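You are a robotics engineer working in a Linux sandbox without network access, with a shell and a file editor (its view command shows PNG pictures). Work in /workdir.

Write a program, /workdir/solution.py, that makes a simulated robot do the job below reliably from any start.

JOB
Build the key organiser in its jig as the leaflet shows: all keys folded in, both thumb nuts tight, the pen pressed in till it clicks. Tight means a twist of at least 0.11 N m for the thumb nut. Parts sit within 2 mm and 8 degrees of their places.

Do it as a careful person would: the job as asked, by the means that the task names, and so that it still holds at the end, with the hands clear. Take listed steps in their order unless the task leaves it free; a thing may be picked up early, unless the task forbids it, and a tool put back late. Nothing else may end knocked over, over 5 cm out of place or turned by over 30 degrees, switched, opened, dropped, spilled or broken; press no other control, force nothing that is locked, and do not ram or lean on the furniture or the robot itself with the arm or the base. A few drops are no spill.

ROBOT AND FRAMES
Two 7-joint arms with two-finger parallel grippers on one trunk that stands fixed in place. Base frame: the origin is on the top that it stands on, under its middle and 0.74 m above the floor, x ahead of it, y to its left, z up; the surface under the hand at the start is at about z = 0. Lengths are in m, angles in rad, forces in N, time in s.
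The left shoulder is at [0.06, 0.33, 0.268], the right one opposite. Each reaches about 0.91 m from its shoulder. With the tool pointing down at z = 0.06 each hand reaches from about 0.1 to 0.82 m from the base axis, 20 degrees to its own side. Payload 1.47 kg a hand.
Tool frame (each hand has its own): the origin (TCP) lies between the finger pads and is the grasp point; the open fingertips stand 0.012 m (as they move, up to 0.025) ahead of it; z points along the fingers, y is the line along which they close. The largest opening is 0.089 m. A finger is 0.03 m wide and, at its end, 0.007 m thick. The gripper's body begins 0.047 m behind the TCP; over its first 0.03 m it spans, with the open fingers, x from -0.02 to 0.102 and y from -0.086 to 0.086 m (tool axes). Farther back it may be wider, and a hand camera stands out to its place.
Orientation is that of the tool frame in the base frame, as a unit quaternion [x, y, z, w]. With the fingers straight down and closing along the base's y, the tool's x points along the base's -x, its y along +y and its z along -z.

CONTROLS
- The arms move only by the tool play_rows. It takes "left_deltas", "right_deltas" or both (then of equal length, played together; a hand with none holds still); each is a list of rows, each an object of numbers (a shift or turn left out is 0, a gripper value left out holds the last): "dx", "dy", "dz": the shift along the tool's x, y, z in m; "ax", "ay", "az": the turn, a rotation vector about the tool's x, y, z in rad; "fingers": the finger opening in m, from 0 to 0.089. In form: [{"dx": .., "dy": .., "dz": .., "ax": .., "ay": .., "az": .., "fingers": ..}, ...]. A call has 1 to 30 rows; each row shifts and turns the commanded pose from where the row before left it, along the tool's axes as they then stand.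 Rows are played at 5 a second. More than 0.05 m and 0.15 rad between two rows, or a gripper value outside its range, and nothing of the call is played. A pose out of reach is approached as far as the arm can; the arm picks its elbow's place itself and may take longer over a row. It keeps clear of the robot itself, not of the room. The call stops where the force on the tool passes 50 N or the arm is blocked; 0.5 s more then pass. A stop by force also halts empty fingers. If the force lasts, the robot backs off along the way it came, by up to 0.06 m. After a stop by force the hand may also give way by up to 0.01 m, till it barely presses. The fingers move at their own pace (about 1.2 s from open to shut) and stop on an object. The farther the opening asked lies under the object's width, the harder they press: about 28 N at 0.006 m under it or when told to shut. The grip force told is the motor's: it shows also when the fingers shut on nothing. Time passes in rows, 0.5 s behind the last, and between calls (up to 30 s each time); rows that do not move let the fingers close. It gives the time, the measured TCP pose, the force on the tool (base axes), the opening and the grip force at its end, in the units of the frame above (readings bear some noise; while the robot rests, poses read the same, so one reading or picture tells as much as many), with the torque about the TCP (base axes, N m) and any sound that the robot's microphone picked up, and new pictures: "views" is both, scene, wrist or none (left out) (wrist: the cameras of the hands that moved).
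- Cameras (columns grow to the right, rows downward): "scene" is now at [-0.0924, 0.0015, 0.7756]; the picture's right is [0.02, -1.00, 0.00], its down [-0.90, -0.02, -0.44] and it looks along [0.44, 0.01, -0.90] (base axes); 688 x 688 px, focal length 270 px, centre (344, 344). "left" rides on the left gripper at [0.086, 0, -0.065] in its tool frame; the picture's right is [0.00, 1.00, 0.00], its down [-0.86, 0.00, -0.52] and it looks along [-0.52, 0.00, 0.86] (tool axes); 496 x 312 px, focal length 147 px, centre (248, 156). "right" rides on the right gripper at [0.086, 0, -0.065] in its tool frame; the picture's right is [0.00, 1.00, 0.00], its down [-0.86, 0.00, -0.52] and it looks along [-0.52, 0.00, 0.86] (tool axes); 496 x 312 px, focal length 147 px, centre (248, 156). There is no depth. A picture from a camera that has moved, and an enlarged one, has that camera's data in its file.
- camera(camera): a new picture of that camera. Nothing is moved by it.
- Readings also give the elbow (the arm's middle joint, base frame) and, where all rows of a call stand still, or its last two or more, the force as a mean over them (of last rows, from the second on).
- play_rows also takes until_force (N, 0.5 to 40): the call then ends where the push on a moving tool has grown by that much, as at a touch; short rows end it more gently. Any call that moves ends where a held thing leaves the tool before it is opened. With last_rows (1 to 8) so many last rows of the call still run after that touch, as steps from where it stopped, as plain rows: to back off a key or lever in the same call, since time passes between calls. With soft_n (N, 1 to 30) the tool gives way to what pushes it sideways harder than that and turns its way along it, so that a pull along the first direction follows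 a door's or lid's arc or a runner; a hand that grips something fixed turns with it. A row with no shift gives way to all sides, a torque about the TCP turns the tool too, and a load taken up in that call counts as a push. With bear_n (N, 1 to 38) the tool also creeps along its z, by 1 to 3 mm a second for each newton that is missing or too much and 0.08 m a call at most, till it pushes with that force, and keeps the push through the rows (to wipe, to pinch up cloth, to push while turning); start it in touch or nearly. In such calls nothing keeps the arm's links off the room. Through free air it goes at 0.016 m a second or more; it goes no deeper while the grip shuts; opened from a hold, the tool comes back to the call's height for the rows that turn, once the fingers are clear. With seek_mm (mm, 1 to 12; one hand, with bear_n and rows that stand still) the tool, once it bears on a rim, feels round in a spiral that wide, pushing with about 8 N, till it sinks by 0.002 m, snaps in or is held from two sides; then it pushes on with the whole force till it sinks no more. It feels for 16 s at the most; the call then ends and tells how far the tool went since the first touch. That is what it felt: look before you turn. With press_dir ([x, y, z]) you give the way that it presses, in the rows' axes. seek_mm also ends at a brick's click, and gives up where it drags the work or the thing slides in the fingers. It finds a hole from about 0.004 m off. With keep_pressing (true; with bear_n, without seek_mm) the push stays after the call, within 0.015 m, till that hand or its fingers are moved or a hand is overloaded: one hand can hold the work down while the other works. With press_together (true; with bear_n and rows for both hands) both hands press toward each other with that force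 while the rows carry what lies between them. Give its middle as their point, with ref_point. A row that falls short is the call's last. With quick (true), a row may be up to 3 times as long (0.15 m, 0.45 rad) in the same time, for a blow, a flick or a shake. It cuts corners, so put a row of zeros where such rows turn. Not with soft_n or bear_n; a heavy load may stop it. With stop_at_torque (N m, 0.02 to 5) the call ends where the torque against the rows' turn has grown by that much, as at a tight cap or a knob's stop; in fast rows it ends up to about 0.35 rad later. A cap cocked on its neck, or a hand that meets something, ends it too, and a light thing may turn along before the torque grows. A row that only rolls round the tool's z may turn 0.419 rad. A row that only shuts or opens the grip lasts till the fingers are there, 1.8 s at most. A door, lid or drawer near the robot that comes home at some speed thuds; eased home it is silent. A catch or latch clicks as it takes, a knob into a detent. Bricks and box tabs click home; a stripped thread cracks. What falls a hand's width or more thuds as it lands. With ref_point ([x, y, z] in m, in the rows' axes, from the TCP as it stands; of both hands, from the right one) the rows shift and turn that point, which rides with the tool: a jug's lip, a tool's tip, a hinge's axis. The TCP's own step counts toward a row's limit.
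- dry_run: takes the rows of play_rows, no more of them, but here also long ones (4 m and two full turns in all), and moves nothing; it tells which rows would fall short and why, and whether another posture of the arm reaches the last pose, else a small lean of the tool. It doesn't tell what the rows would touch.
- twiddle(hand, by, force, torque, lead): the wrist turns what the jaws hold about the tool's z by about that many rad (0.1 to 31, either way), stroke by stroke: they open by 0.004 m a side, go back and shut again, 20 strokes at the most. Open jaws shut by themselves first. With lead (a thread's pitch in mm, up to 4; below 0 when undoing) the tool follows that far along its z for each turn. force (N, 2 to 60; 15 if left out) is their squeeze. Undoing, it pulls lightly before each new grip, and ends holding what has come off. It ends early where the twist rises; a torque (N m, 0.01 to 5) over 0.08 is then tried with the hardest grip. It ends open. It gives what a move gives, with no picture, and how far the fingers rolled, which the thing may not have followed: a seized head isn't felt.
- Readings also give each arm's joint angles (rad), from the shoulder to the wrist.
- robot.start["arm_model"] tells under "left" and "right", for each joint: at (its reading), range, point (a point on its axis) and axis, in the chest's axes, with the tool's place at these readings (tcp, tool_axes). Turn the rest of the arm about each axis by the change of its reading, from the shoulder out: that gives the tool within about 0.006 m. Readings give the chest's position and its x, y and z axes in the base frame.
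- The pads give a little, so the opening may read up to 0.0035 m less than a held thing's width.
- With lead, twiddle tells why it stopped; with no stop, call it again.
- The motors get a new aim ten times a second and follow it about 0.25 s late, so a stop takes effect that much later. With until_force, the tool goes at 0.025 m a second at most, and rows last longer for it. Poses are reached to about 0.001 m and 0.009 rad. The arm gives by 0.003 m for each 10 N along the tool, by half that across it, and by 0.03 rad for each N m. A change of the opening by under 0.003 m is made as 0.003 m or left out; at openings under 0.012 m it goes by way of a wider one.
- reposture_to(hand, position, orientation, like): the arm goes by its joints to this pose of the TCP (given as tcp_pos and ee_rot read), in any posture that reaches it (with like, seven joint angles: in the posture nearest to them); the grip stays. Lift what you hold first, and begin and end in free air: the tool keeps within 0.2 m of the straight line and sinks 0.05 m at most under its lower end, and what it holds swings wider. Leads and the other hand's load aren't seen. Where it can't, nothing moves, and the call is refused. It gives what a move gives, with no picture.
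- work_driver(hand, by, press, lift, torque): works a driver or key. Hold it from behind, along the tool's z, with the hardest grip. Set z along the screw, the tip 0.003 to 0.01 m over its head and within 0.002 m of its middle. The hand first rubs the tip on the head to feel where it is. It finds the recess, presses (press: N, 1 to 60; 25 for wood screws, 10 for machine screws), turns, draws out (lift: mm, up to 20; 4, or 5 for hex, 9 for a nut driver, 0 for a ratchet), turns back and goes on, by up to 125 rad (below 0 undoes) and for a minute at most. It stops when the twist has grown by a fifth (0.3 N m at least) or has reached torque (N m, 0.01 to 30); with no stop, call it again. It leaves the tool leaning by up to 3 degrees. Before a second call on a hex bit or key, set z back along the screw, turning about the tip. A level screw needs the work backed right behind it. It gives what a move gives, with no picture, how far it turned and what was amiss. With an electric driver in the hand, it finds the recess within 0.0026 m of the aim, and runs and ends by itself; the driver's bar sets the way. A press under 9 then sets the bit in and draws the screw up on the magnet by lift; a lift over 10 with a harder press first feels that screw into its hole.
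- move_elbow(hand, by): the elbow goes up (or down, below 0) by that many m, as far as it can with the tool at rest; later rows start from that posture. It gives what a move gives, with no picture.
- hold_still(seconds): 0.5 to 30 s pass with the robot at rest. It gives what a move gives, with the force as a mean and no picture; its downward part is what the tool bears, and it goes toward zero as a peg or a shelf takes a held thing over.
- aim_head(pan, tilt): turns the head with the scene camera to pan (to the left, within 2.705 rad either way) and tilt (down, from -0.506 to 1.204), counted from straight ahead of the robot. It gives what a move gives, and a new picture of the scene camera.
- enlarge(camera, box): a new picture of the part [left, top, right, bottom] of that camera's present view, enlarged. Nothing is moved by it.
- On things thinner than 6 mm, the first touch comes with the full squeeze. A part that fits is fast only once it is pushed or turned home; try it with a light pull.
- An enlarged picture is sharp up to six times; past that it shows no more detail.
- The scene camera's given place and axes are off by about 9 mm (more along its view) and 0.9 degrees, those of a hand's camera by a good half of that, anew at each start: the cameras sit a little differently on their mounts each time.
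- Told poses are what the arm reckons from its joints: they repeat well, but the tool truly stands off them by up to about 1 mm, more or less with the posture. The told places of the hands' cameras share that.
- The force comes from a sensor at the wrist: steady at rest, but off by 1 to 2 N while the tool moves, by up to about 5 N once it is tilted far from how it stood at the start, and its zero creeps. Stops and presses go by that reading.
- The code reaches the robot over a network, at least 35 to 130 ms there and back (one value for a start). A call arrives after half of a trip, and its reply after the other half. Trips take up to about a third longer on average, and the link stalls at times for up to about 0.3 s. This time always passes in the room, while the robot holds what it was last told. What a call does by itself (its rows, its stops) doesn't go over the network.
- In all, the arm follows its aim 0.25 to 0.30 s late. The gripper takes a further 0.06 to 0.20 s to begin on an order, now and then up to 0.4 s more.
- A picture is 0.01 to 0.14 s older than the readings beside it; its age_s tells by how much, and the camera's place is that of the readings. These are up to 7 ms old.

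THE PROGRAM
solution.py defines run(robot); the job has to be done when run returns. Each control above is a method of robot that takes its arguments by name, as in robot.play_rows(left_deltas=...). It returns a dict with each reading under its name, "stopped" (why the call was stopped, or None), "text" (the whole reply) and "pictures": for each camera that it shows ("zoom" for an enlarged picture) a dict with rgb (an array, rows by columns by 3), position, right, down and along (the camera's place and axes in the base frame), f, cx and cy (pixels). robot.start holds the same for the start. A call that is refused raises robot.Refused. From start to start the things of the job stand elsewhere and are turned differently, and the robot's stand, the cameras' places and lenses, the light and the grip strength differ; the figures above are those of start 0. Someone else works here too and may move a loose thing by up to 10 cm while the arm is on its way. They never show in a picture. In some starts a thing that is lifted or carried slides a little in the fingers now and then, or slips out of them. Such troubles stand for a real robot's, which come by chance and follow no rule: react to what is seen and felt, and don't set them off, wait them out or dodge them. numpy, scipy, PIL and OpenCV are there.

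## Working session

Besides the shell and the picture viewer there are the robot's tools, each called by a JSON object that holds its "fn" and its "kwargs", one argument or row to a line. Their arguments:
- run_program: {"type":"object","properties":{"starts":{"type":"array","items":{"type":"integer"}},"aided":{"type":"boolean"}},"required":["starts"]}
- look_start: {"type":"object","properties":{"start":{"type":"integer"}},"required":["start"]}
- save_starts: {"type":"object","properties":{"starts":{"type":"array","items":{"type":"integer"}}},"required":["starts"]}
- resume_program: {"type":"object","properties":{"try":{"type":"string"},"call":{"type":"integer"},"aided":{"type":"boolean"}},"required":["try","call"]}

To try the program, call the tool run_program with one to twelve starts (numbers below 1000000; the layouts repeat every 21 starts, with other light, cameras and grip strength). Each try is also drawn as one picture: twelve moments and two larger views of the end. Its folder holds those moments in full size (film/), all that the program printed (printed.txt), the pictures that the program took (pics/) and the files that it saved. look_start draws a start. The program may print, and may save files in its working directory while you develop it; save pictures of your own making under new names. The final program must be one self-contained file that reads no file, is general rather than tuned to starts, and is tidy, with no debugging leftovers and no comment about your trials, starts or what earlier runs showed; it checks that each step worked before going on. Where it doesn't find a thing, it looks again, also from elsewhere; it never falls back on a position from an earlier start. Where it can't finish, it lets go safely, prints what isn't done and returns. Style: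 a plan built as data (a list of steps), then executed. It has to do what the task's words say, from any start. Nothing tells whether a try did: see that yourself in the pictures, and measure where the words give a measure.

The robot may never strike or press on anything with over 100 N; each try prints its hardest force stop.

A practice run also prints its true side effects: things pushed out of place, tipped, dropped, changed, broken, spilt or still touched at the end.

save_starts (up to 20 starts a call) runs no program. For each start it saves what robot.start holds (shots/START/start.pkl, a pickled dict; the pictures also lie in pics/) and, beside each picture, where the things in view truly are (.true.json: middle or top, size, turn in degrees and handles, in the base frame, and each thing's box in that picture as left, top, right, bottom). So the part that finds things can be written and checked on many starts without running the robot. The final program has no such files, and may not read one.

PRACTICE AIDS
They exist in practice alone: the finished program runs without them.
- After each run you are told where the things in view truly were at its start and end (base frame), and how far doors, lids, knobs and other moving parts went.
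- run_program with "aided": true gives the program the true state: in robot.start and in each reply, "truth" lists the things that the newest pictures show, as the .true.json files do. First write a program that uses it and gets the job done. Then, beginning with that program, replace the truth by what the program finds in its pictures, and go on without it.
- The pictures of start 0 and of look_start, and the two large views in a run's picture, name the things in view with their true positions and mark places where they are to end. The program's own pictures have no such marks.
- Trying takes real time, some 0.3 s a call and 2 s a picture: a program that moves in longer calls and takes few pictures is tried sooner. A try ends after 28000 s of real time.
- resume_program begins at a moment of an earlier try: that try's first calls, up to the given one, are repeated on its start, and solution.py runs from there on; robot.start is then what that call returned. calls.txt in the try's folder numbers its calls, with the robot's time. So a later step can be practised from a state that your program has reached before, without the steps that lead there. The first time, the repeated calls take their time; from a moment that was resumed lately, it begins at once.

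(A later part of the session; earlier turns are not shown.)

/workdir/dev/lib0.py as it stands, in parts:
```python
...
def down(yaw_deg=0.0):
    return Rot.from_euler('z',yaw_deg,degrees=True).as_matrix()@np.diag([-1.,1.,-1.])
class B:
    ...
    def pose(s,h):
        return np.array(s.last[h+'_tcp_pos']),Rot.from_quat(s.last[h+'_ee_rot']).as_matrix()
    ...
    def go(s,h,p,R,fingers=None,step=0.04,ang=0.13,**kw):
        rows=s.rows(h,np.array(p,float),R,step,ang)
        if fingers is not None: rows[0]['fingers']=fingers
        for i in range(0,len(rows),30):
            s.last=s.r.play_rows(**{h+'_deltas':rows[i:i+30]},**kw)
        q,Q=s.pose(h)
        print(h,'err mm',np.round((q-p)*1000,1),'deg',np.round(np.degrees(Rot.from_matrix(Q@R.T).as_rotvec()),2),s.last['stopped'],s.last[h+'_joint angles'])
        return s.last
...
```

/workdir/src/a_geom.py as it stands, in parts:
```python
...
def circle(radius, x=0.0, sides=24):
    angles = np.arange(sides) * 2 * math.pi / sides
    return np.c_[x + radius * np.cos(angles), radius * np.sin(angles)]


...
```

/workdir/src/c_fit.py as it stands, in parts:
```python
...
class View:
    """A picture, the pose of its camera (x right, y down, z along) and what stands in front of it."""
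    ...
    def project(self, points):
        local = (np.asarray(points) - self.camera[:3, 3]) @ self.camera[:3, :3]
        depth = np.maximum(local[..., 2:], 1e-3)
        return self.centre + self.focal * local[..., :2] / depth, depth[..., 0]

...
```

View /workdir/pics/m.png

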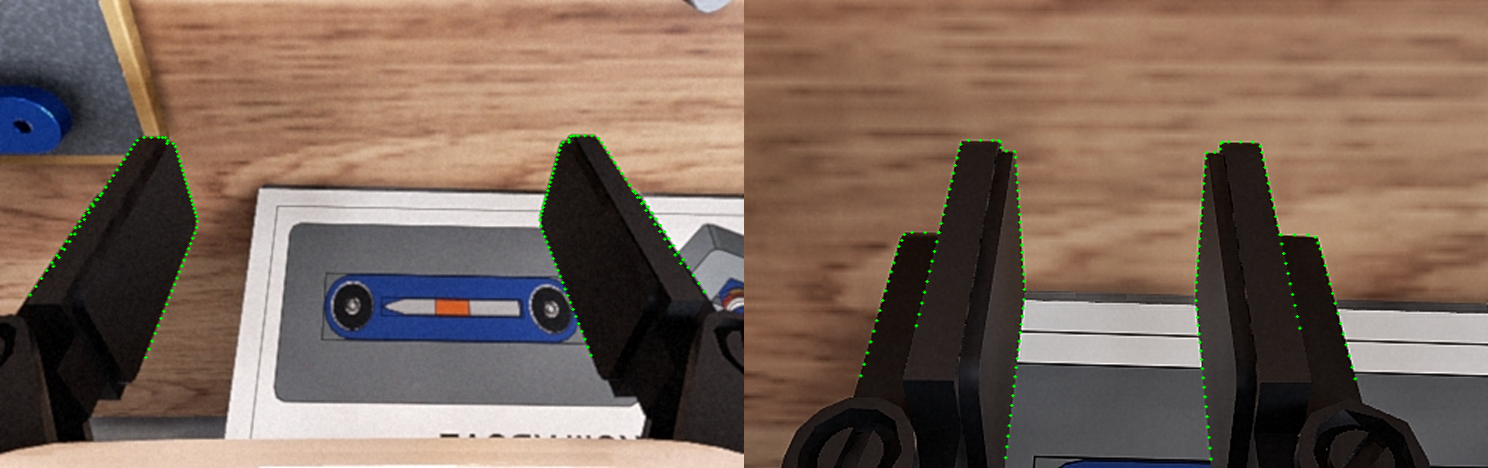

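```bash
cd /workdir
cat dev/lib0.py > solution.py; cat >> solution.py <<'E'
def run(robot):
    b=B(robot)
    h='right'
    b.go('left',[0.33,0.4,0.3],down(0))
    b.go(h,[0.36,-0.3,0.2],down(60))
    out=[]
    for az in (-35,0,40):
      for r in (0.10,0.12,0.14,0.17,0.20):
        line=[]
        for yaw in (0,45,90,135,180,225,270,315):
            p=np.array([0.06+r*math.cos(math.radians(az)),-0.33+r*math.sin(math.radians(az)),0.04])
            p0,R0=b.pose(h); rv=Rot.from_matrix(R0.T@down(az+yaw)).as_rotvec(); d=R0.T@(p-p0)
            t=robot.dry_run(right_deltas=[dict(zip(('dx','dy','dz','ax','ay','az'),map(float,np.r_[d,rv])))])['text']
            out.append((az,r,yaw,t))
            line.append('OK' if 'short' not in t else 'alt' if 'another posture' in t else 'lean' if 'lean' in t else 'no')
        print(az,r,line)
    for t in list({o[3][:60]+o[3][-40:]:o[3] for o in out}.values())[:8]: print(t)
    from scipy.spatial.transform import Rotation
    for r,yaw in ((0.17,180),(0.14,180),(0.12,180),(0.12,90),(0.3,0),(0.3,180)):
        try:
            t0=b.last['time_s']
            b.last=robot.reposture_to(hand=h,position=[0.06+r,-0.33,0.09],orientation=Rot.from_matrix(down(yaw)).as_quat().tolist())
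            print(r,yaw,b.last[h+'_joint angles'],b.last[h+'_elbow'],b.last[h+'_tcp_pos'],b.last['time_s']-t0,b.last['stopped'])
            robot.camera(camera='scene')
        except robot.Refused as e: print(r,yaw,'refused',e)
E
```

```text
(no output)
```

{"fn": "run_program", "kwargs": {
  "starts": [0]
}}

```text
start 0: the program ran to its end; ended at 38 s after 133 calls; force stops 0; side effects: none; picture: runs/007_start0/film.png
truly, at the start (base frame, m): key jig middle [0.259, 0.101, 0.009], turned -45.0 degrees; post scale middle [0.359, 0.305, 0.03], turned -81.0 degrees; brass door key middle [0.28, 0.358, 0.017], turned -90.0 degrees; brass door key middle [0.235, 0.358, 0.017], turned -90.0 degrees; steel door key middle [0.28, -0.182, 0.017], turned -90.0 degrees; steel door key middle [0.235, -0.182, 0.017], turned -90.0 degrees; liner plate middle [0.33, 0.33, 0.017], turned -90.0 degrees; spacer ring middle [0.28, 0.282, 0.018], turned -90.0 degrees; spacer ring middle [0.235, 0.282, 0.018], turned -90.0 degrees; pen scale middle [0.38, -0.21, 0.02], turned -90.0 degrees; thumb nut middle [0.197, -0.19, 0.008], turned -164.0 degrees; thumb nut middle [0.199, -0.272, 0.01], turned 180.0 degrees; mini pen middle [0.33, -0.209, 0.015], turned -90.0 degrees; key organiser leaflet middle [0.535, 0.118, 0.133], turned -92.0 degrees; key organiser parts board middle [0.31, 0.33, 0.009], turned -90.0 degrees; key organiser parts board middle [0.31, -0.21, 0.008], turned -90.0 degrees
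truly, at the end (base frame, m): key jig middle [0.259, 0.101, 0.009], turned -45.0 degrees; post scale middle [0.359, 0.305, 0.03], turned -81.0 degrees; brass door key middle [0.28, 0.358, 0.017], turned -90.0 degrees; brass door key middle [0.235, 0.358, 0.017], turned -90.0 degrees; steel door key middle [0.28, -0.182, 0.017], turned -90.0 degrees; steel door key middle [0.235, -0.182, 0.017], turned -90.0 degrees; liner plate middle [0.33, 0.33, 0.017], turned -90.0 degrees; spacer ring middle [0.28, 0.282, 0.018], turned -90.0 degrees; spacer ring middle [0.235, 0.282, 0.018], turned -90.0 degrees; pen scale middle [0.38, -0.21, 0.02], turned -90.0 degrees; thumb nut middle [0.197, -0.19, 0.008], turned -164.0 degrees; thumb nut middle [0.199, -0.272, 0.01], turned 180.0 degrees; mini pen middle [0.33, -0.209, 0.015], turned -90.0 degrees; key organiser parts board middle [0.31, -0.21, 0.008], turned -90.0 degrees; key organiser parts board middle [0.31, 0.33, 0.009], turned -90.0 degrees; key organiser leaflet middle [0.535, 0.118, 0.133], turned -92.0 degrees
, 'alt', 'alt', 'no', 'alt']
40 0.17 ['no', 'alt', 'alt', 'alt', 'alt', 'OK', 'OK', 'OK']
40 0.2 ['OK', 'OK', 'alt', 'alt', 'alt', 'OK', 'OK', 'OK']
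right hand would fall short: row 1 (row 1: the arm would meet the robot's body; short by 0.093 m and 0.384 rad; no clear posture reaches the last pose from here)
right hand would fall short: row 1 (row 1: joint 2, 4 at its end (1 is at the shoulder); short by 0.061 m and 0.436 rad; no clear posture reaches the last pose from here)
right hand would fall short: row 1 (row 1: joint 2, 7 at its end (1 is at the shoulder); short by 0.236 m and 1.78 rad; no clear posture reaches the last pose from here)
right hand would fall short: row 1 (row 1: joint 2, 7 at its end (1 is at the shoulder); short by 0.251 m and 1.309 rad; no clear posture reaches the last pose from here; it does with the tool turned by [-0.087, 0.524, 0.0] rad about the base axes)
right hand would fall short: row 1 (row 1: joint 2, 7 at its end (1 is at the shoulder); short by 0.218 m and 2.566 rad; another posture of the arm reaches the last pose)
right hand would fall short: row 1 (row 1: joint 2, 7 at its end (1 is at the shoulder); short by 0.245 m and 1.326 rad; no clear posture reaches the last pose from here; it does with the tool turned by [-0.052, 0.262, 0.0] rad about the base axes)
right hand would fall short: row 1 (row 1: the arm would meet the robot's body; short by 0.045 m and 0.279 rad; no clear posture reaches the last pose from here; it does with the tool turned by [-0.052, 0.262, 0.0] rad about the base axes)
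right hand would fall short: row 1 (row 1: the arm would meet the robot's body; short by 0.081 m and 0.506 rad; no clear posture reaches the last pose from here; it does with the tool turned by [-0.087, 0.524, 0.0] rad about the base axes)
0.17 180 [0.787, -1.632, -1.061, 3.126, -1.066, 1.641, 0.773] [-0.1149, -0.571, 0.276] [0.2298, -0.3303, 0.0902] 12.399999999999999 None
0.14 180 [1.173, -0.654, -0.789, 2.916, 2.513, -0.826, -2.187] [0.0371, -0.482, 0.5231] [0.1997, -0.3298, 0.0902] 5.0 None
0.12 180 [1.391, 1.463, -2.126, 3.11, -2.124, -1.48, 1.417] [0.1561, -0.054, 0.327] [0.1803, -0.3302, 0.0898] 8.400000000000002 None
0.12 90 refused it found no way there; nothing moved
0.3 0 [1.196, 1.061, -1.672, 2.443, -1.984, -1.246, -1.206] [0.2009, -0.114, 0.416] [0.3601, -0.3303, 0.0896] 3.8000000000000007 None
0.3 180 [1.353, -1.393, -1.319, 2.7, -1.269, 1.515, 0.923] [0.048, -0.6201, 0.3331] [0.3595, -0.3302, 0.0901] 4.0 None
```

```bash
cd /workdir; head -17 runs/007_start0/printed.txt | tail -15; python3 - <<'E'
from PIL import Image
import glob
fs=sorted(glob.glob('/workdir/runs/007_start0/pics/*scene.png'))[1:5]
m=Image.new('RGB',(1440,380))
for i,f in enumerate(fs): m.paste(Image.open(f).crop((328,130,688,510)),(360*i,0))
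m.save('/workdir/pics/m.png')
E
```

```text
-35 0.1 ['no', 'no', 'no', 'no', 'no', 'no', 'no', 'no']
-35 0.12 ['no', 'no', 'no', 'alt', 'no', 'no', 'no', 'no']
-35 0.14 ['no', 'alt', 'no', 'alt', 'alt', 'alt', 'no', 'alt']
-35 0.17 ['no', 'alt', 'alt', 'alt', 'alt', 'alt', 'alt', 'OK']
-35 0.2 ['OK', 'OK', 'alt', 'alt', 'alt', 'alt', 'alt', 'OK']
0 0.1 ['no', 'no', 'no', 'no', 'no', 'no', 'no', 'no']
0 0.12 ['no', 'no', 'no', 'no', 'no', 'no', 'no', 'no']
0 0.14 ['no', 'alt', 'no', 'alt', 'alt', 'alt', 'no', 'alt']
0 0.17 ['no', 'alt', 'alt', 'alt', 'alt', 'alt', 'OK', 'OK']
0 0.2 ['OK', 'OK', 'alt', 'alt', 'alt', 'alt', 'OK', 'OK']
40 0.1 ['no', 'no', 'no', 'no', 'no', 'no', 'no', 'no']
40 0.12 ['no', 'no', 'no', 'no', 'no', 'alt', 'no', 'no']
40 0.14 ['no', 'alt', 'no', 'alt', 'alt', 'alt', 'no', 'alt']
40 0.17 ['no', 'alt', 'alt', 'alt', 'alt', 'OK', 'OK', 'OK']
40 0.2 ['OK', 'OK', 'alt', 'alt', 'alt', 'OK', 'OK', 'OK']
```

View /workdir/pics/m.png

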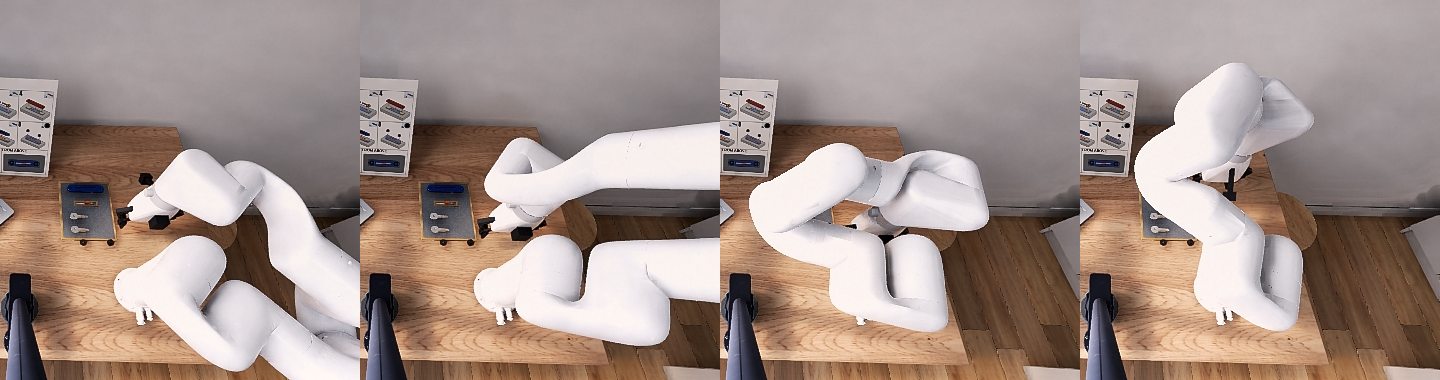

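```bash
cd /workdir
cat > dev/m3.py <<'E'
exec(open('/workdir/dev/meas.py').read())
def ortho(v,x0,x1,y0,y1,z,ppm,grid):
    ys=np.arange(y1,y0,-1/ppm/1000); xs=np.arange(x1,x0,-1/ppm/1000)
    Yg,Xg=np.meshgrid(ys,xs); px=v.project(np.dstack([Xg,Yg,0*Xg+z]))[0].astype('f4')
    im=cv2.remap(v.rgb,px,None,cv2.INTER_LINEAR)
    for gx in np.arange(math.ceil(x0/grid)*grid,x1,grid):
        for gy in np.arange(math.ceil(y0/grid)*grid,y1,grid): cv2.circle(im,(round((y1-gy)*ppm*1000),round((x1-gx)*ppm*1000)),2 if abs(gx)<1e-6 or abs(gy)<1e-6 else 1,(0,255,0),-1)
    return im
def sv(p): return View(p['rgb'],pose(p['position'],np.c_[p['right'],p['down'],p['along']]),p['f'],(p['cx'],p['cy']))
if __name__=='__main__':
    ims=[ortho(sv(pickle.load(open(f'/workdir/shots/{s}/start.pkl','rb'))['pictures']['scene']),-0.2,0.9,-0.8,1.0,0,0.28,0.1) for s in (0,11,5,17,16,10)]
    Image.fromarray(np.vstack([np.hstack(ims[:3]),np.hstack(ims[3:])])).save('/workdir/pics/m.png')
E
python3 dev/m3.py
```

```text
(no output)
```

View /workdir/pics/m.png

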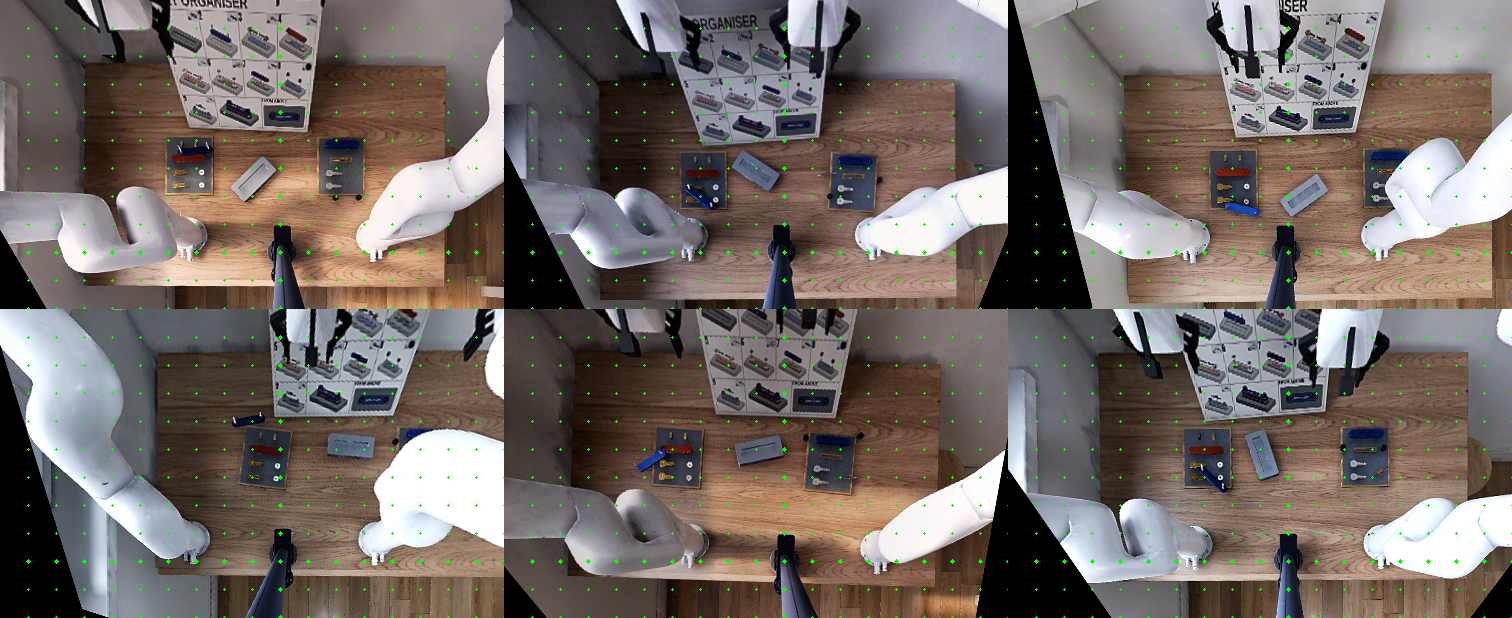

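```bash
cd /workdir; ls; ls src dev runs shots | head -80; wc -l src/*.py dev/*.py
```

```text
dev
pics
runs
shots
show_truth.py
solution.py
src
start0
dev:
ba.py
lib0.py
m1.py
m2.py
m3.py
meas.py
mont.py
rect0.py

runs:
002_start0
003_start0
004_start0
005_start0
006_start0
007_start0

shots:
0
1
10
11
12
13
14
15
16
17
18
19
2
3
4
5
6
7
8
9

src:
a_geom.py
c_fit.py
  196 src/a_geom.py
  152 src/c_fit.py
   78 dev/ba.py
   54 dev/lib0.py
   38 dev/m1.py
   39 dev/m2.py
   12 dev/m3.py
   46 dev/meas.py
   14 dev/mont.py
   27 dev/rect0.py
  656 total
```

```bash
cd /workdir; cat src/a_geom.py
```

```text
import math
from collections import namedtuple

import cv2
import numpy as np
from scipy.spatial import ConvexHull
from scipy.spatial.transform import Rotation

MM = 0.001
DEG = math.pi / 180
X, Y, Z = np.eye(3)


# ---------------------------------------------------------------- poses

def turn(axis, angle):
    return Rotation.from_rotvec(np.asarray(axis, float) * angle).as_matrix()


def rotvec(matrix):
    return Rotation.from_matrix(matrix).as_rotvec()


def unit(vector):
    vector = np.asarray(vector, float)
    return vector / np.maximum(np.linalg.norm(vector, axis=-1, keepdims=True), 1e-12)


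def pose(position=(0, 0, 0), rotation=None):
    """A 4 x 4 rigid transform."""
    result = np.eye(4)
    result[:3, 3] = position
    if rotation is not None:
        result[:3, :3] = rotation
    return result


def inverse(frame):
    return pose(-frame[:3, :3].T @ frame[:3, 3], frame[:3, :3].T)


def apply(frame, points):
    return np.asarray(points, float) @ frame[:3, :3].T + frame[:3, 3]


def shifted(frame, by):
    """The frame moved along the base's axes."""
    return pose(frame[:3, 3] + by, frame[:3, :3])


def spun(axis, angle):
    return pose(rotation=turn(axis, angle))


def yaw_of(frame):
    return math.atan2(frame[1, 0], frame[0, 0])


def tilt_of(frame):
    return math.acos(np.clip(frame[2, 2], -1, 1))


def apart(a, b):
    """Distance and angle between two frames."""
    return np.linalg.norm(a[:3, 3] - b[:3, 3]), np.linalg.norm(rotvec(a[:3, :3].T @ b[:3, :3]))


def level(position, yaw):
    return pose(position, turn(Z, yaw))


FINGERS_DOWN = spun(Y, math.pi)


# ---------------------------------------------------------------- shapes (given in mm)

def circle(radius, x=0.0, sides=24):
    angles = np.arange(sides) * 2 * math.pi / sides
    return np.c_[x + radius * np.cos(angles), radius * np.sin(angles)]


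def oblong(length, width, radius=0.0, x=0.0, y=0.0, steps=4):
    """A rectangle, its corners rounded by radius."""
    corners = []
    for quarter, (sx, sy) in enumerate(((1, 1), (-1, 1), (-1, -1), (1, -1))):
        for angle in np.linspace(0, math.pi / 2, steps + 1 if radius else 1) + quarter * math.pi / 2:
            corners.append((x + sx * (length / 2 - radius) + radius * math.cos(angle),
                            y + sy * (width / 2 - radius) + radius * math.sin(angle)))
    corners = np.array(corners)
    return corners[np.linalg.norm(corners - np.roll(corners, 1, 0), axis=1) > 1e-6]


def hull_planes(points):
    return np.unique(ConvexHull(points).equations.round(7), axis=0)


class Shape:
    """Convex solids for sight lines and clearances, and points on the edges that a picture shows."""

    def __init__(self, spacing=2.0):
        self.spacing = spacing * MM
        self.solids, self.corners, self.wells = [], [], []
        self.edges = np.zeros((0, 16))

    def solid(self, points):
        points = np.asarray(points, float) * MM
        self.solids.append(hull_planes(points))
        self.corners.append(points)
        return self

    def block(self, outline, low, high):
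        """An upright solid whose edges are not looked for."""
        return self.solid([(x, y, z) for x, y in outline for z in (low, high)])

    def prism(self, outline, low, high, paint=1):
        return self.loft([np.c_[outline, np.full(len(outline), z)] for z in (low, high)], paint)

    def loft(self, rings, paint=1):
        """A solid through rings of points that run anticlockwise about the way from the first to the last."""
        self.solid(np.vstack(rings))
        self._trace(np.array(rings) * MM, paint, -1)
        return self

    def well(self, outline, low, high, through=True):
        """A hole or a pocket in the solid that was added last."""
        rings = np.array([np.c_[outline, np.full(len(outline), z)] for z in (low, high)]) * MM
        self.wells.append((hull_planes(rings.reshape(-1, 3)), low * MM, high * MM, through))
        self._trace(rings, 0, len(self.wells) - 1)
        return self

    def _trace(self, rings, paint, well):
        along = np.roll(rings, -1, 1) - rings
        walls = unit(np.cross(along[:-1], rings[1:] - rings[:-1])) * (-1 if well >= 0 else 1)
        cap = np.tile(unit(np.cross(rings[0], along[0]).sum(0)), (1, rings.shape[1], 1))
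        faces = np.concatenate([-cap, walls, cap])
        for k, ring in enumerate(rings):
            lengths = np.linalg.norm(along[k], axis=1)
            marks = np.r_[0, np.cumsum(lengths)]
            count = max(int(marks[-1] / self.spacing), 16 if marks[-1] > 10 * MM else 4)
            for at in (np.arange(count) + 0.37) * marks[-1] / count:
                i = np.searchsorted(marks, at) - 1
                self._edge(ring[i] + along[k, i] * (at - marks[i]) / lengths[i], along[k, i],
                           faces[k, i], faces[k + 1, i], paint, well)
        for k in range(len(rings) - 1 if well < 0 else 0):
            for i, rise in enumerate(rings[k + 1] - rings[k]):
                count = int(np.linalg.norm(rise) / self.spacing)
                for share in (np.arange(count) + 0.5) / max(count, 1):
                    self._edge(rings[k, i] + rise * share, rise, walls[k, i - 1], walls[k, i], paint, well)

    def _edge(self, point, tangent, face_a, face_b, paint, well):
        sharp = face_a @ face_b < 0.5
        row = np.r_[point, unit(tangent), face_a, face_b, sharp, paint, len(self.solids) - 1, well]
        self.edges = np.vstack([self.edges, row])

    @property
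    def points(self):
        return np.vstack(self.corners)

    def distance(self, points):
        """A lower bound of the points' distances from the shape; below zero inside it."""
        return np.min([(points @ planes[:, :3].T + planes[:, 3]).max(-1) for planes in self.solids], axis=0)

    def hides(self, points, eye, owners=None):
        """Which of the points lie behind the shape as seen from eye, all in the shape's own frame."""
        hidden = np.zeros(len(points), bool)
        for index, planes in enumerate(self.solids):
            start = points @ planes[:, :3].T + planes[:, 3] + 0.1 * MM
            rate = planes[:, :3] @ eye + planes[:, 3] - start
            crossing = -start / np.where(np.abs(rate) < 1e-12, 1e-12, rate)
            behind = np.where(rate < 0, crossing, 0).max(1).clip(0) < np.where(rate >= 0, crossing, 1).min(1)
            hidden |= behind if owners is None else behind & (owners != index)
        return hidden

    def outline(self, eye):
        """Indices of the edge points that face eye, and which of them lie on the silhouette."""
        points, sight = self.edges[:, :3], eye - self.edges[:, :3]
        front_a = (self.edges[:, 6:9] * sight).sum(1) > 0
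        front_b = (self.edges[:, 9:12] * sight).sum(1) > 0
        rim = front_a != front_b
        seen = rim | (front_a & (self.edges[:, 12] > 0))
        for index, (planes, low, high, through) in enumerate(self.wells):
            mine = np.flatnonzero(self.edges[:, 15] == index)
            mouth = high if eye[2] > high else low
            deep = np.abs(points[mine, 2] - mouth) > 1e-6
            leave = points[mine] + sight[mine] * ((mouth - points[mine, 2]) / sight[mine, 2])[:, None]
            clear = (leave @ planes[:, :3].T + planes[:, 3]).max(1) < 1e-6
            seen[mine] = (~deep | clear) & (eye[2] > high or (through and eye[2] < low))
            if through and (leave[deep] @ planes[:, :3].T + planes[:, 3]).max(1).min() < 1e-6:
                reach = points[mine] + sight[mine] * ((low + high - mouth - points[mine, 2]) / sight[mine, 2])[:, None]
                rim[mine] &= (reach @ planes[:, :3].T + planes[:, 3]).max(1) < 1e-6
            else:
                rim[mine] = False
        seen = np.flatnonzero(seen)
        if len(self.solids) > 1:
            seen = seen[~self.hides(points[seen], eye, self.edges[seen, 14])]
        return seen, rim[seen]
```

```bash
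cd /workdir; cat src/c_fit.py; cat dev/lib0.py
```

```text
# ---------------------------------------------------------------- pictures and model fitting

class View:
    """A picture, the pose of its camera (x right, y down, z along) and what stands in front of it."""

    def __init__(self, rgb, camera, focal, centre, screens=()):
        self.rgb, self.camera, self.focal = rgb, camera, focal
        self.centre = np.asarray(centre, float) - 0.5
        self.screens = list(screens)
        self.size = np.array(rgb.shape[1::-1])
        self.layers = {}

    def project(self, points):
        local = (np.asarray(points) - self.camera[:3, 3]) @ self.camera[:3, :3]
        depth = np.maximum(local[..., 2:], 1e-3)
        return self.centre + self.focal * local[..., :2] / depth, depth[..., 0]

    def on_level(self, pixels, height):
        """Where the sight lines of the pixels meet a level plane."""
        flat = (np.asarray(pixels, float) - self.centre) / self.focal
        rays = np.concatenate([flat, np.ones_like(flat[..., :1])], -1) @ self.camera[:3, :3].T
        return self.camera[:3, 3] + rays * (height - self.camera[2, 3]) / np.minimum(rays[..., 2:], -1e-3)

    def shows(self, points, others=(), border=3):
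        """Which points lie in the picture and behind nothing known."""
        pixels = self.project(points)[0]
        seen = ((pixels > border) & (pixels < self.size - 1 - border)).all(1)
        for shape, frame in self.screens + list(others):
            back = inverse(frame)
            seen[seen] = ~shape.hides(apply(back, points[seen]), apply(back, self.camera[:3, 3]))
        return seen

    def layer(self, name):
        if name not in self.layers:
            if name == "tone":
                self.layers[name] = cv2.GaussianBlur(self.rgb.astype(np.float32), (0, 0), 0.6)
            else:
                self.layers[name] = PAINTS[name](self).astype(np.float32)
        return self.layers[name]

    def sample(self, name, pixels):
        grid = pixels.reshape(-1, pixels.shape[-2], 2).astype(np.float32)
        values = cv2.remap(self.layer(name), grid, None, cv2.INTER_LINEAR, borderMode=cv2.BORDER_REPLICATE)
        return values.reshape(pixels.shape[:-1] + values.shape[2:])


Trace = namedtuple("Trace", "index rim points pixels normals slopes scale")


def trace(shape, frame, view, others=()):
    """The shape's visible edge points in a view, their outward normals there, and how they follow the pose."""
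    eye = view.camera[:3, 3]
    index, rim = shape.outline(apply(inverse(frame), eye))
    points = apply(frame, shape.edges[index, :3])
    keep = view.shows(points, others)
    index, rim, points = index[keep], rim[keep], points[keep]
    edges = shape.edges[index]
    pixels, depth = view.project(points)
    across = unit(np.cross(edges[:, 3:6] @ frame[:3, :3].T, points - eye))
    outward = (edges[:, 6:9] + edges[:, 9:12]) @ frame[:3, :3].T
    across *= np.where((across * outward).sum(1) < 0, -1, 1)[:, None]
    flat = across @ view.camera[:3, :2]
    scale = view.focal / depth / np.linalg.norm(flat, axis=1)
    slopes = np.c_[across, np.cross(points - frame[:3, 3], across)] * scale[:, None]
    return Trace(index, rim, points, pixels, unit(flat), slopes, view.focal / depth)


def uncrowded(found, gap):
    """Leaves out the inner edges that run within gap pixels of the silhouette."""
    keep = np.ones(len(found.index), bool)
    if found.rim.any() and not found.rim.all():
        away = found.pixels[~found.rim, None] - found.pixels[found.rim]
        nearest = (away ** 2).sum(2).argmin(1)
        away = away[np.arange(len(nearest)), nearest]
        keep[~found.rim] = np.abs((away * found.normals[found.rim][nearest]).sum(1)) > gap
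    return Trace(*(column[keep] for column in found))


def contrasts(view, found, reach, paint=None):
    """Edge strength along each normal, every half pixel out to reach, in the picture or in a paint's map."""
    steps = np.arange(-2 * reach - 1, 2 * reach + 2) * 0.5
    line = found.pixels[:, None] + steps[:, None] * found.normals[:, None]
    side = found.normals[:, None, ::-1] * (1, -1)
    profile = sum(view.sample(paint or "tone", line + side * k) for k in (-1.2, 0, 1.2)) / 3
    change = profile[:, 2:] - profile[:, :-2]
    if paint:
        return steps[1:-1], np.maximum(-change, 0) * 100
    light = (profile[:, 2:] + profile[:, :-2]).mean(2) / 2
    grey = change.mean(2, keepdims=True)
    strength = np.sqrt(grey[..., 0] ** 2 + 3 * ((change - grey) ** 2).mean(2))
    return steps[1:-1], strength * 12 / np.sqrt(light + 25)


def peaks(steps, strength, most=4):
    """The offsets and strengths of each row's strongest local maxima."""
    before, here, after = strength[:, :-2], strength[:, 1:-1], strength[:, 2:]
    height = np.where((here > before) & (here >= after), here, 0)
    offset = steps[1:-1] + 0.25 * ((after - before) / np.maximum(2 * here - before - after, 1e-6)).clip(-1, 1)
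    best = np.argsort(-height, axis=1)[:, :most]
    return np.take_along_axis(offset, best, 1), np.take_along_axis(height, best, 1)


def nudged(frame, step):
    return pose(frame[:3, 3] + step[:3], turn(step[3:], 1.0) @ frame[:3, :3])


FREE = np.array([30 * MM] * 3 + [30 * DEG] * 3)
FLAT = np.array([30 * MM] * 2 + [0.5 * MM] + [0.15 * DEG] * 2 + [30 * DEG])


def refine(shape, frame, views, widths=(3.0, 1.5, 0.8, 0.6), others=(), paint=None, prior=None, slack=FREE):
    """Pulls a shape's pose onto the edges in the views; widths are the rounds' catch ranges in pixels."""
    prior = frame if prior is None else prior
    for width in widths:
        slopes, offsets, weights = [], [], []
        for view in views:
            found = uncrowded(trace(shape, frame, view, others), 1.5 + 2.5 * width)
            if paint:
                keep = found.rim & (shape.edges[found.index, 13] == 1)
                found = Trace(*(column[keep] for column in found))
            if len(found.index) >= 4:
                offset, height = peaks(*contrasts(view, found, math.ceil(2.5 * width) + 1, paint))
                slopes.append(found.slopes)
                offsets.append(offset)
                weights.append(height ** 2 / (height ** 2 + 8 ** 2) * np.sqrt(height / 20))
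        if not slopes:
            break
        slopes, offsets, weights = np.vstack(slopes), np.vstack(offsets), np.vstack(weights)
        drift = np.r_[frame[:3, 3] - prior[:3, 3], rotvec(frame[:3, :3] @ prior[:3, :3].T)]
        step = np.zeros(6)
        for _ in range(6):
            miss = offsets - (slopes @ step)[:, None]
            belief = weights * np.exp(-0.5 * (miss / width) ** 2)
            belief /= (belief.sum(1, keepdims=True) + 0.15) * (2 * width) ** 2
            step = np.linalg.solve(slopes.T @ (slopes * belief.sum(1)[:, None]) + np.diag(slack ** -2.0),
                                   slopes.T @ (belief * offsets).sum(1) - drift / slack ** 2)
        frame = nudged(frame, step)
    return frame


def support(shape, frame, views, others=()):
    """How well the views' edges bear a pose out, from 0 to 1, and on how many edge points that rests."""
    marks = []
    for view in views:
        found = uncrowded(trace(shape, frame, view, others), 2.5)
        if len(found.index) >= 4:
            offset, height = peaks(*contrasts(view, found, 3))
            marks.append((height ** 2 / (height ** 2 + 6 ** 2) * np.exp(-0.5 * (offset / 0.7) ** 2)).max(1))
    marks = np.concatenate(marks) if marks else np.zeros(0)
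    return marks.sum() / (len(marks) + 5), len(marks)
import numpy as np, math, time
from scipy.spatial.transform import Rotation as Rot
from PIL import Image
def down(yaw_deg=0.0):
    return Rot.from_euler('z',yaw_deg,degrees=True).as_matrix()@np.diag([-1.,1.,-1.])
class B:
    def __init__(s,robot):
        s.r=robot; s.last=robot.start
    def pose(s,h):
        return np.array(s.last[h+'_tcp_pos']),Rot.from_quat(s.last[h+'_ee_rot']).as_matrix()
    def rows(s,h,p,R,step=0.04,ang=0.13):
        p0,R0=s.pose(h)
        rv=Rot.from_matrix(R0.T@R).as_rotvec()
        n=max(1,int(math.ceil(np.linalg.norm(p-p0)/step)),int(math.ceil(np.linalg.norm(rv)/ang)))
        out=[];Rc=R0
        for i in range(n):
            d=Rc.T@((p-p0)/n)
            out.append(dict(dx=d[0],dy=d[1],dz=d[2],ax=rv[0]/n,ay=rv[1]/n,az=rv[2]/n))
            Rc=Rc@Rot.from_rotvec(rv/n).as_matrix()
        return [{k:float(v) for k,v in o.items()} for o in out]
    def go(s,h,p,R,fingers=None,step=0.04,ang=0.13,**kw):
        rows=s.rows(h,np.array(p,float),R,step,ang)
        if fingers is not None: rows[0]['fingers']=fingers
        for i in range(0,len(rows),30):
            s.last=s.r.play_rows(**{h+'_deltas':rows[i:i+30]},**kw)
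        q,Q=s.pose(h)
        print(h,'err mm',np.round((q-p)*1000,1),'deg',np.round(np.degrees(Rot.from_matrix(Q@R.T).as_rotvec()),2),s.last['stopped'],s.last[h+'_joint angles'])
        return s.last
    def zoom(s,cam,P,half):
        p=s.r.camera(camera=cam)['pictures'][cam]
        d=np.array(P)-p['position']; z=d@p['along']
        u,v=p['cx']+p['f']*(d@p['right'])/z, p['cy']+p['f']*(d@p['down'])/z
        H,W=p['rgb'].shape[:2]
        hw=half*p['f']/z; hh=hw*H/W
        r=s.r.enlarge(camera=cam,box=[max(0,int(u-hw)),max(0,int(v-hh)),min(W,int(u+hw)),min(H,int(v+hh))])
        z=r['pictures']['zoom']; print(r['text'],z['rgb'].shape,z['f'],z['cx'],z['cy'])
        return z
import pickle
LOG=[]
def snap(b,h,box,tag):
    r=b.r.enlarge(camera=h,box=box) if box else b.r.camera(camera=h)
    z=r['pictures']['zoom' if box else h]
    LOG.append(dict(tag=tag,h=h,pic=z,read={k:v for k,v in b.last.items() if k not in('pictures','text','truth','arm_model')},keys=list(r.keys())))
def hold(b,t=0.5):
    b.last=b.r.hold_still(seconds=t)
def RX(a): return Rot.from_euler('x',a,degrees=True).as_matrix()
def RY(a): return Rot.from_euler('y',a,degrees=True).as_matrix()
def aim(b,h,P,half,tag):
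    p,R=b.pose(h)
    MR=np.array([[0,-0.8550,-0.5187],[1,0,0],[0,-0.5187,0.8550]])
    q=(np.array(P)-p-R@[0.088,0,-0.069])@(R@MR)
    u,v=np.array([248,156])+147.1*q[:2]/q[2]; hw=max(42,half*147.1/q[2]); hh=hw*312/496
    u=np.clip(u,hw,496-hw);v=np.clip(v,hh,312-hh)
    snap(b,h,[int(u-hw),int(v-hh),int(u+hw),int(v+hh)],tag)
```

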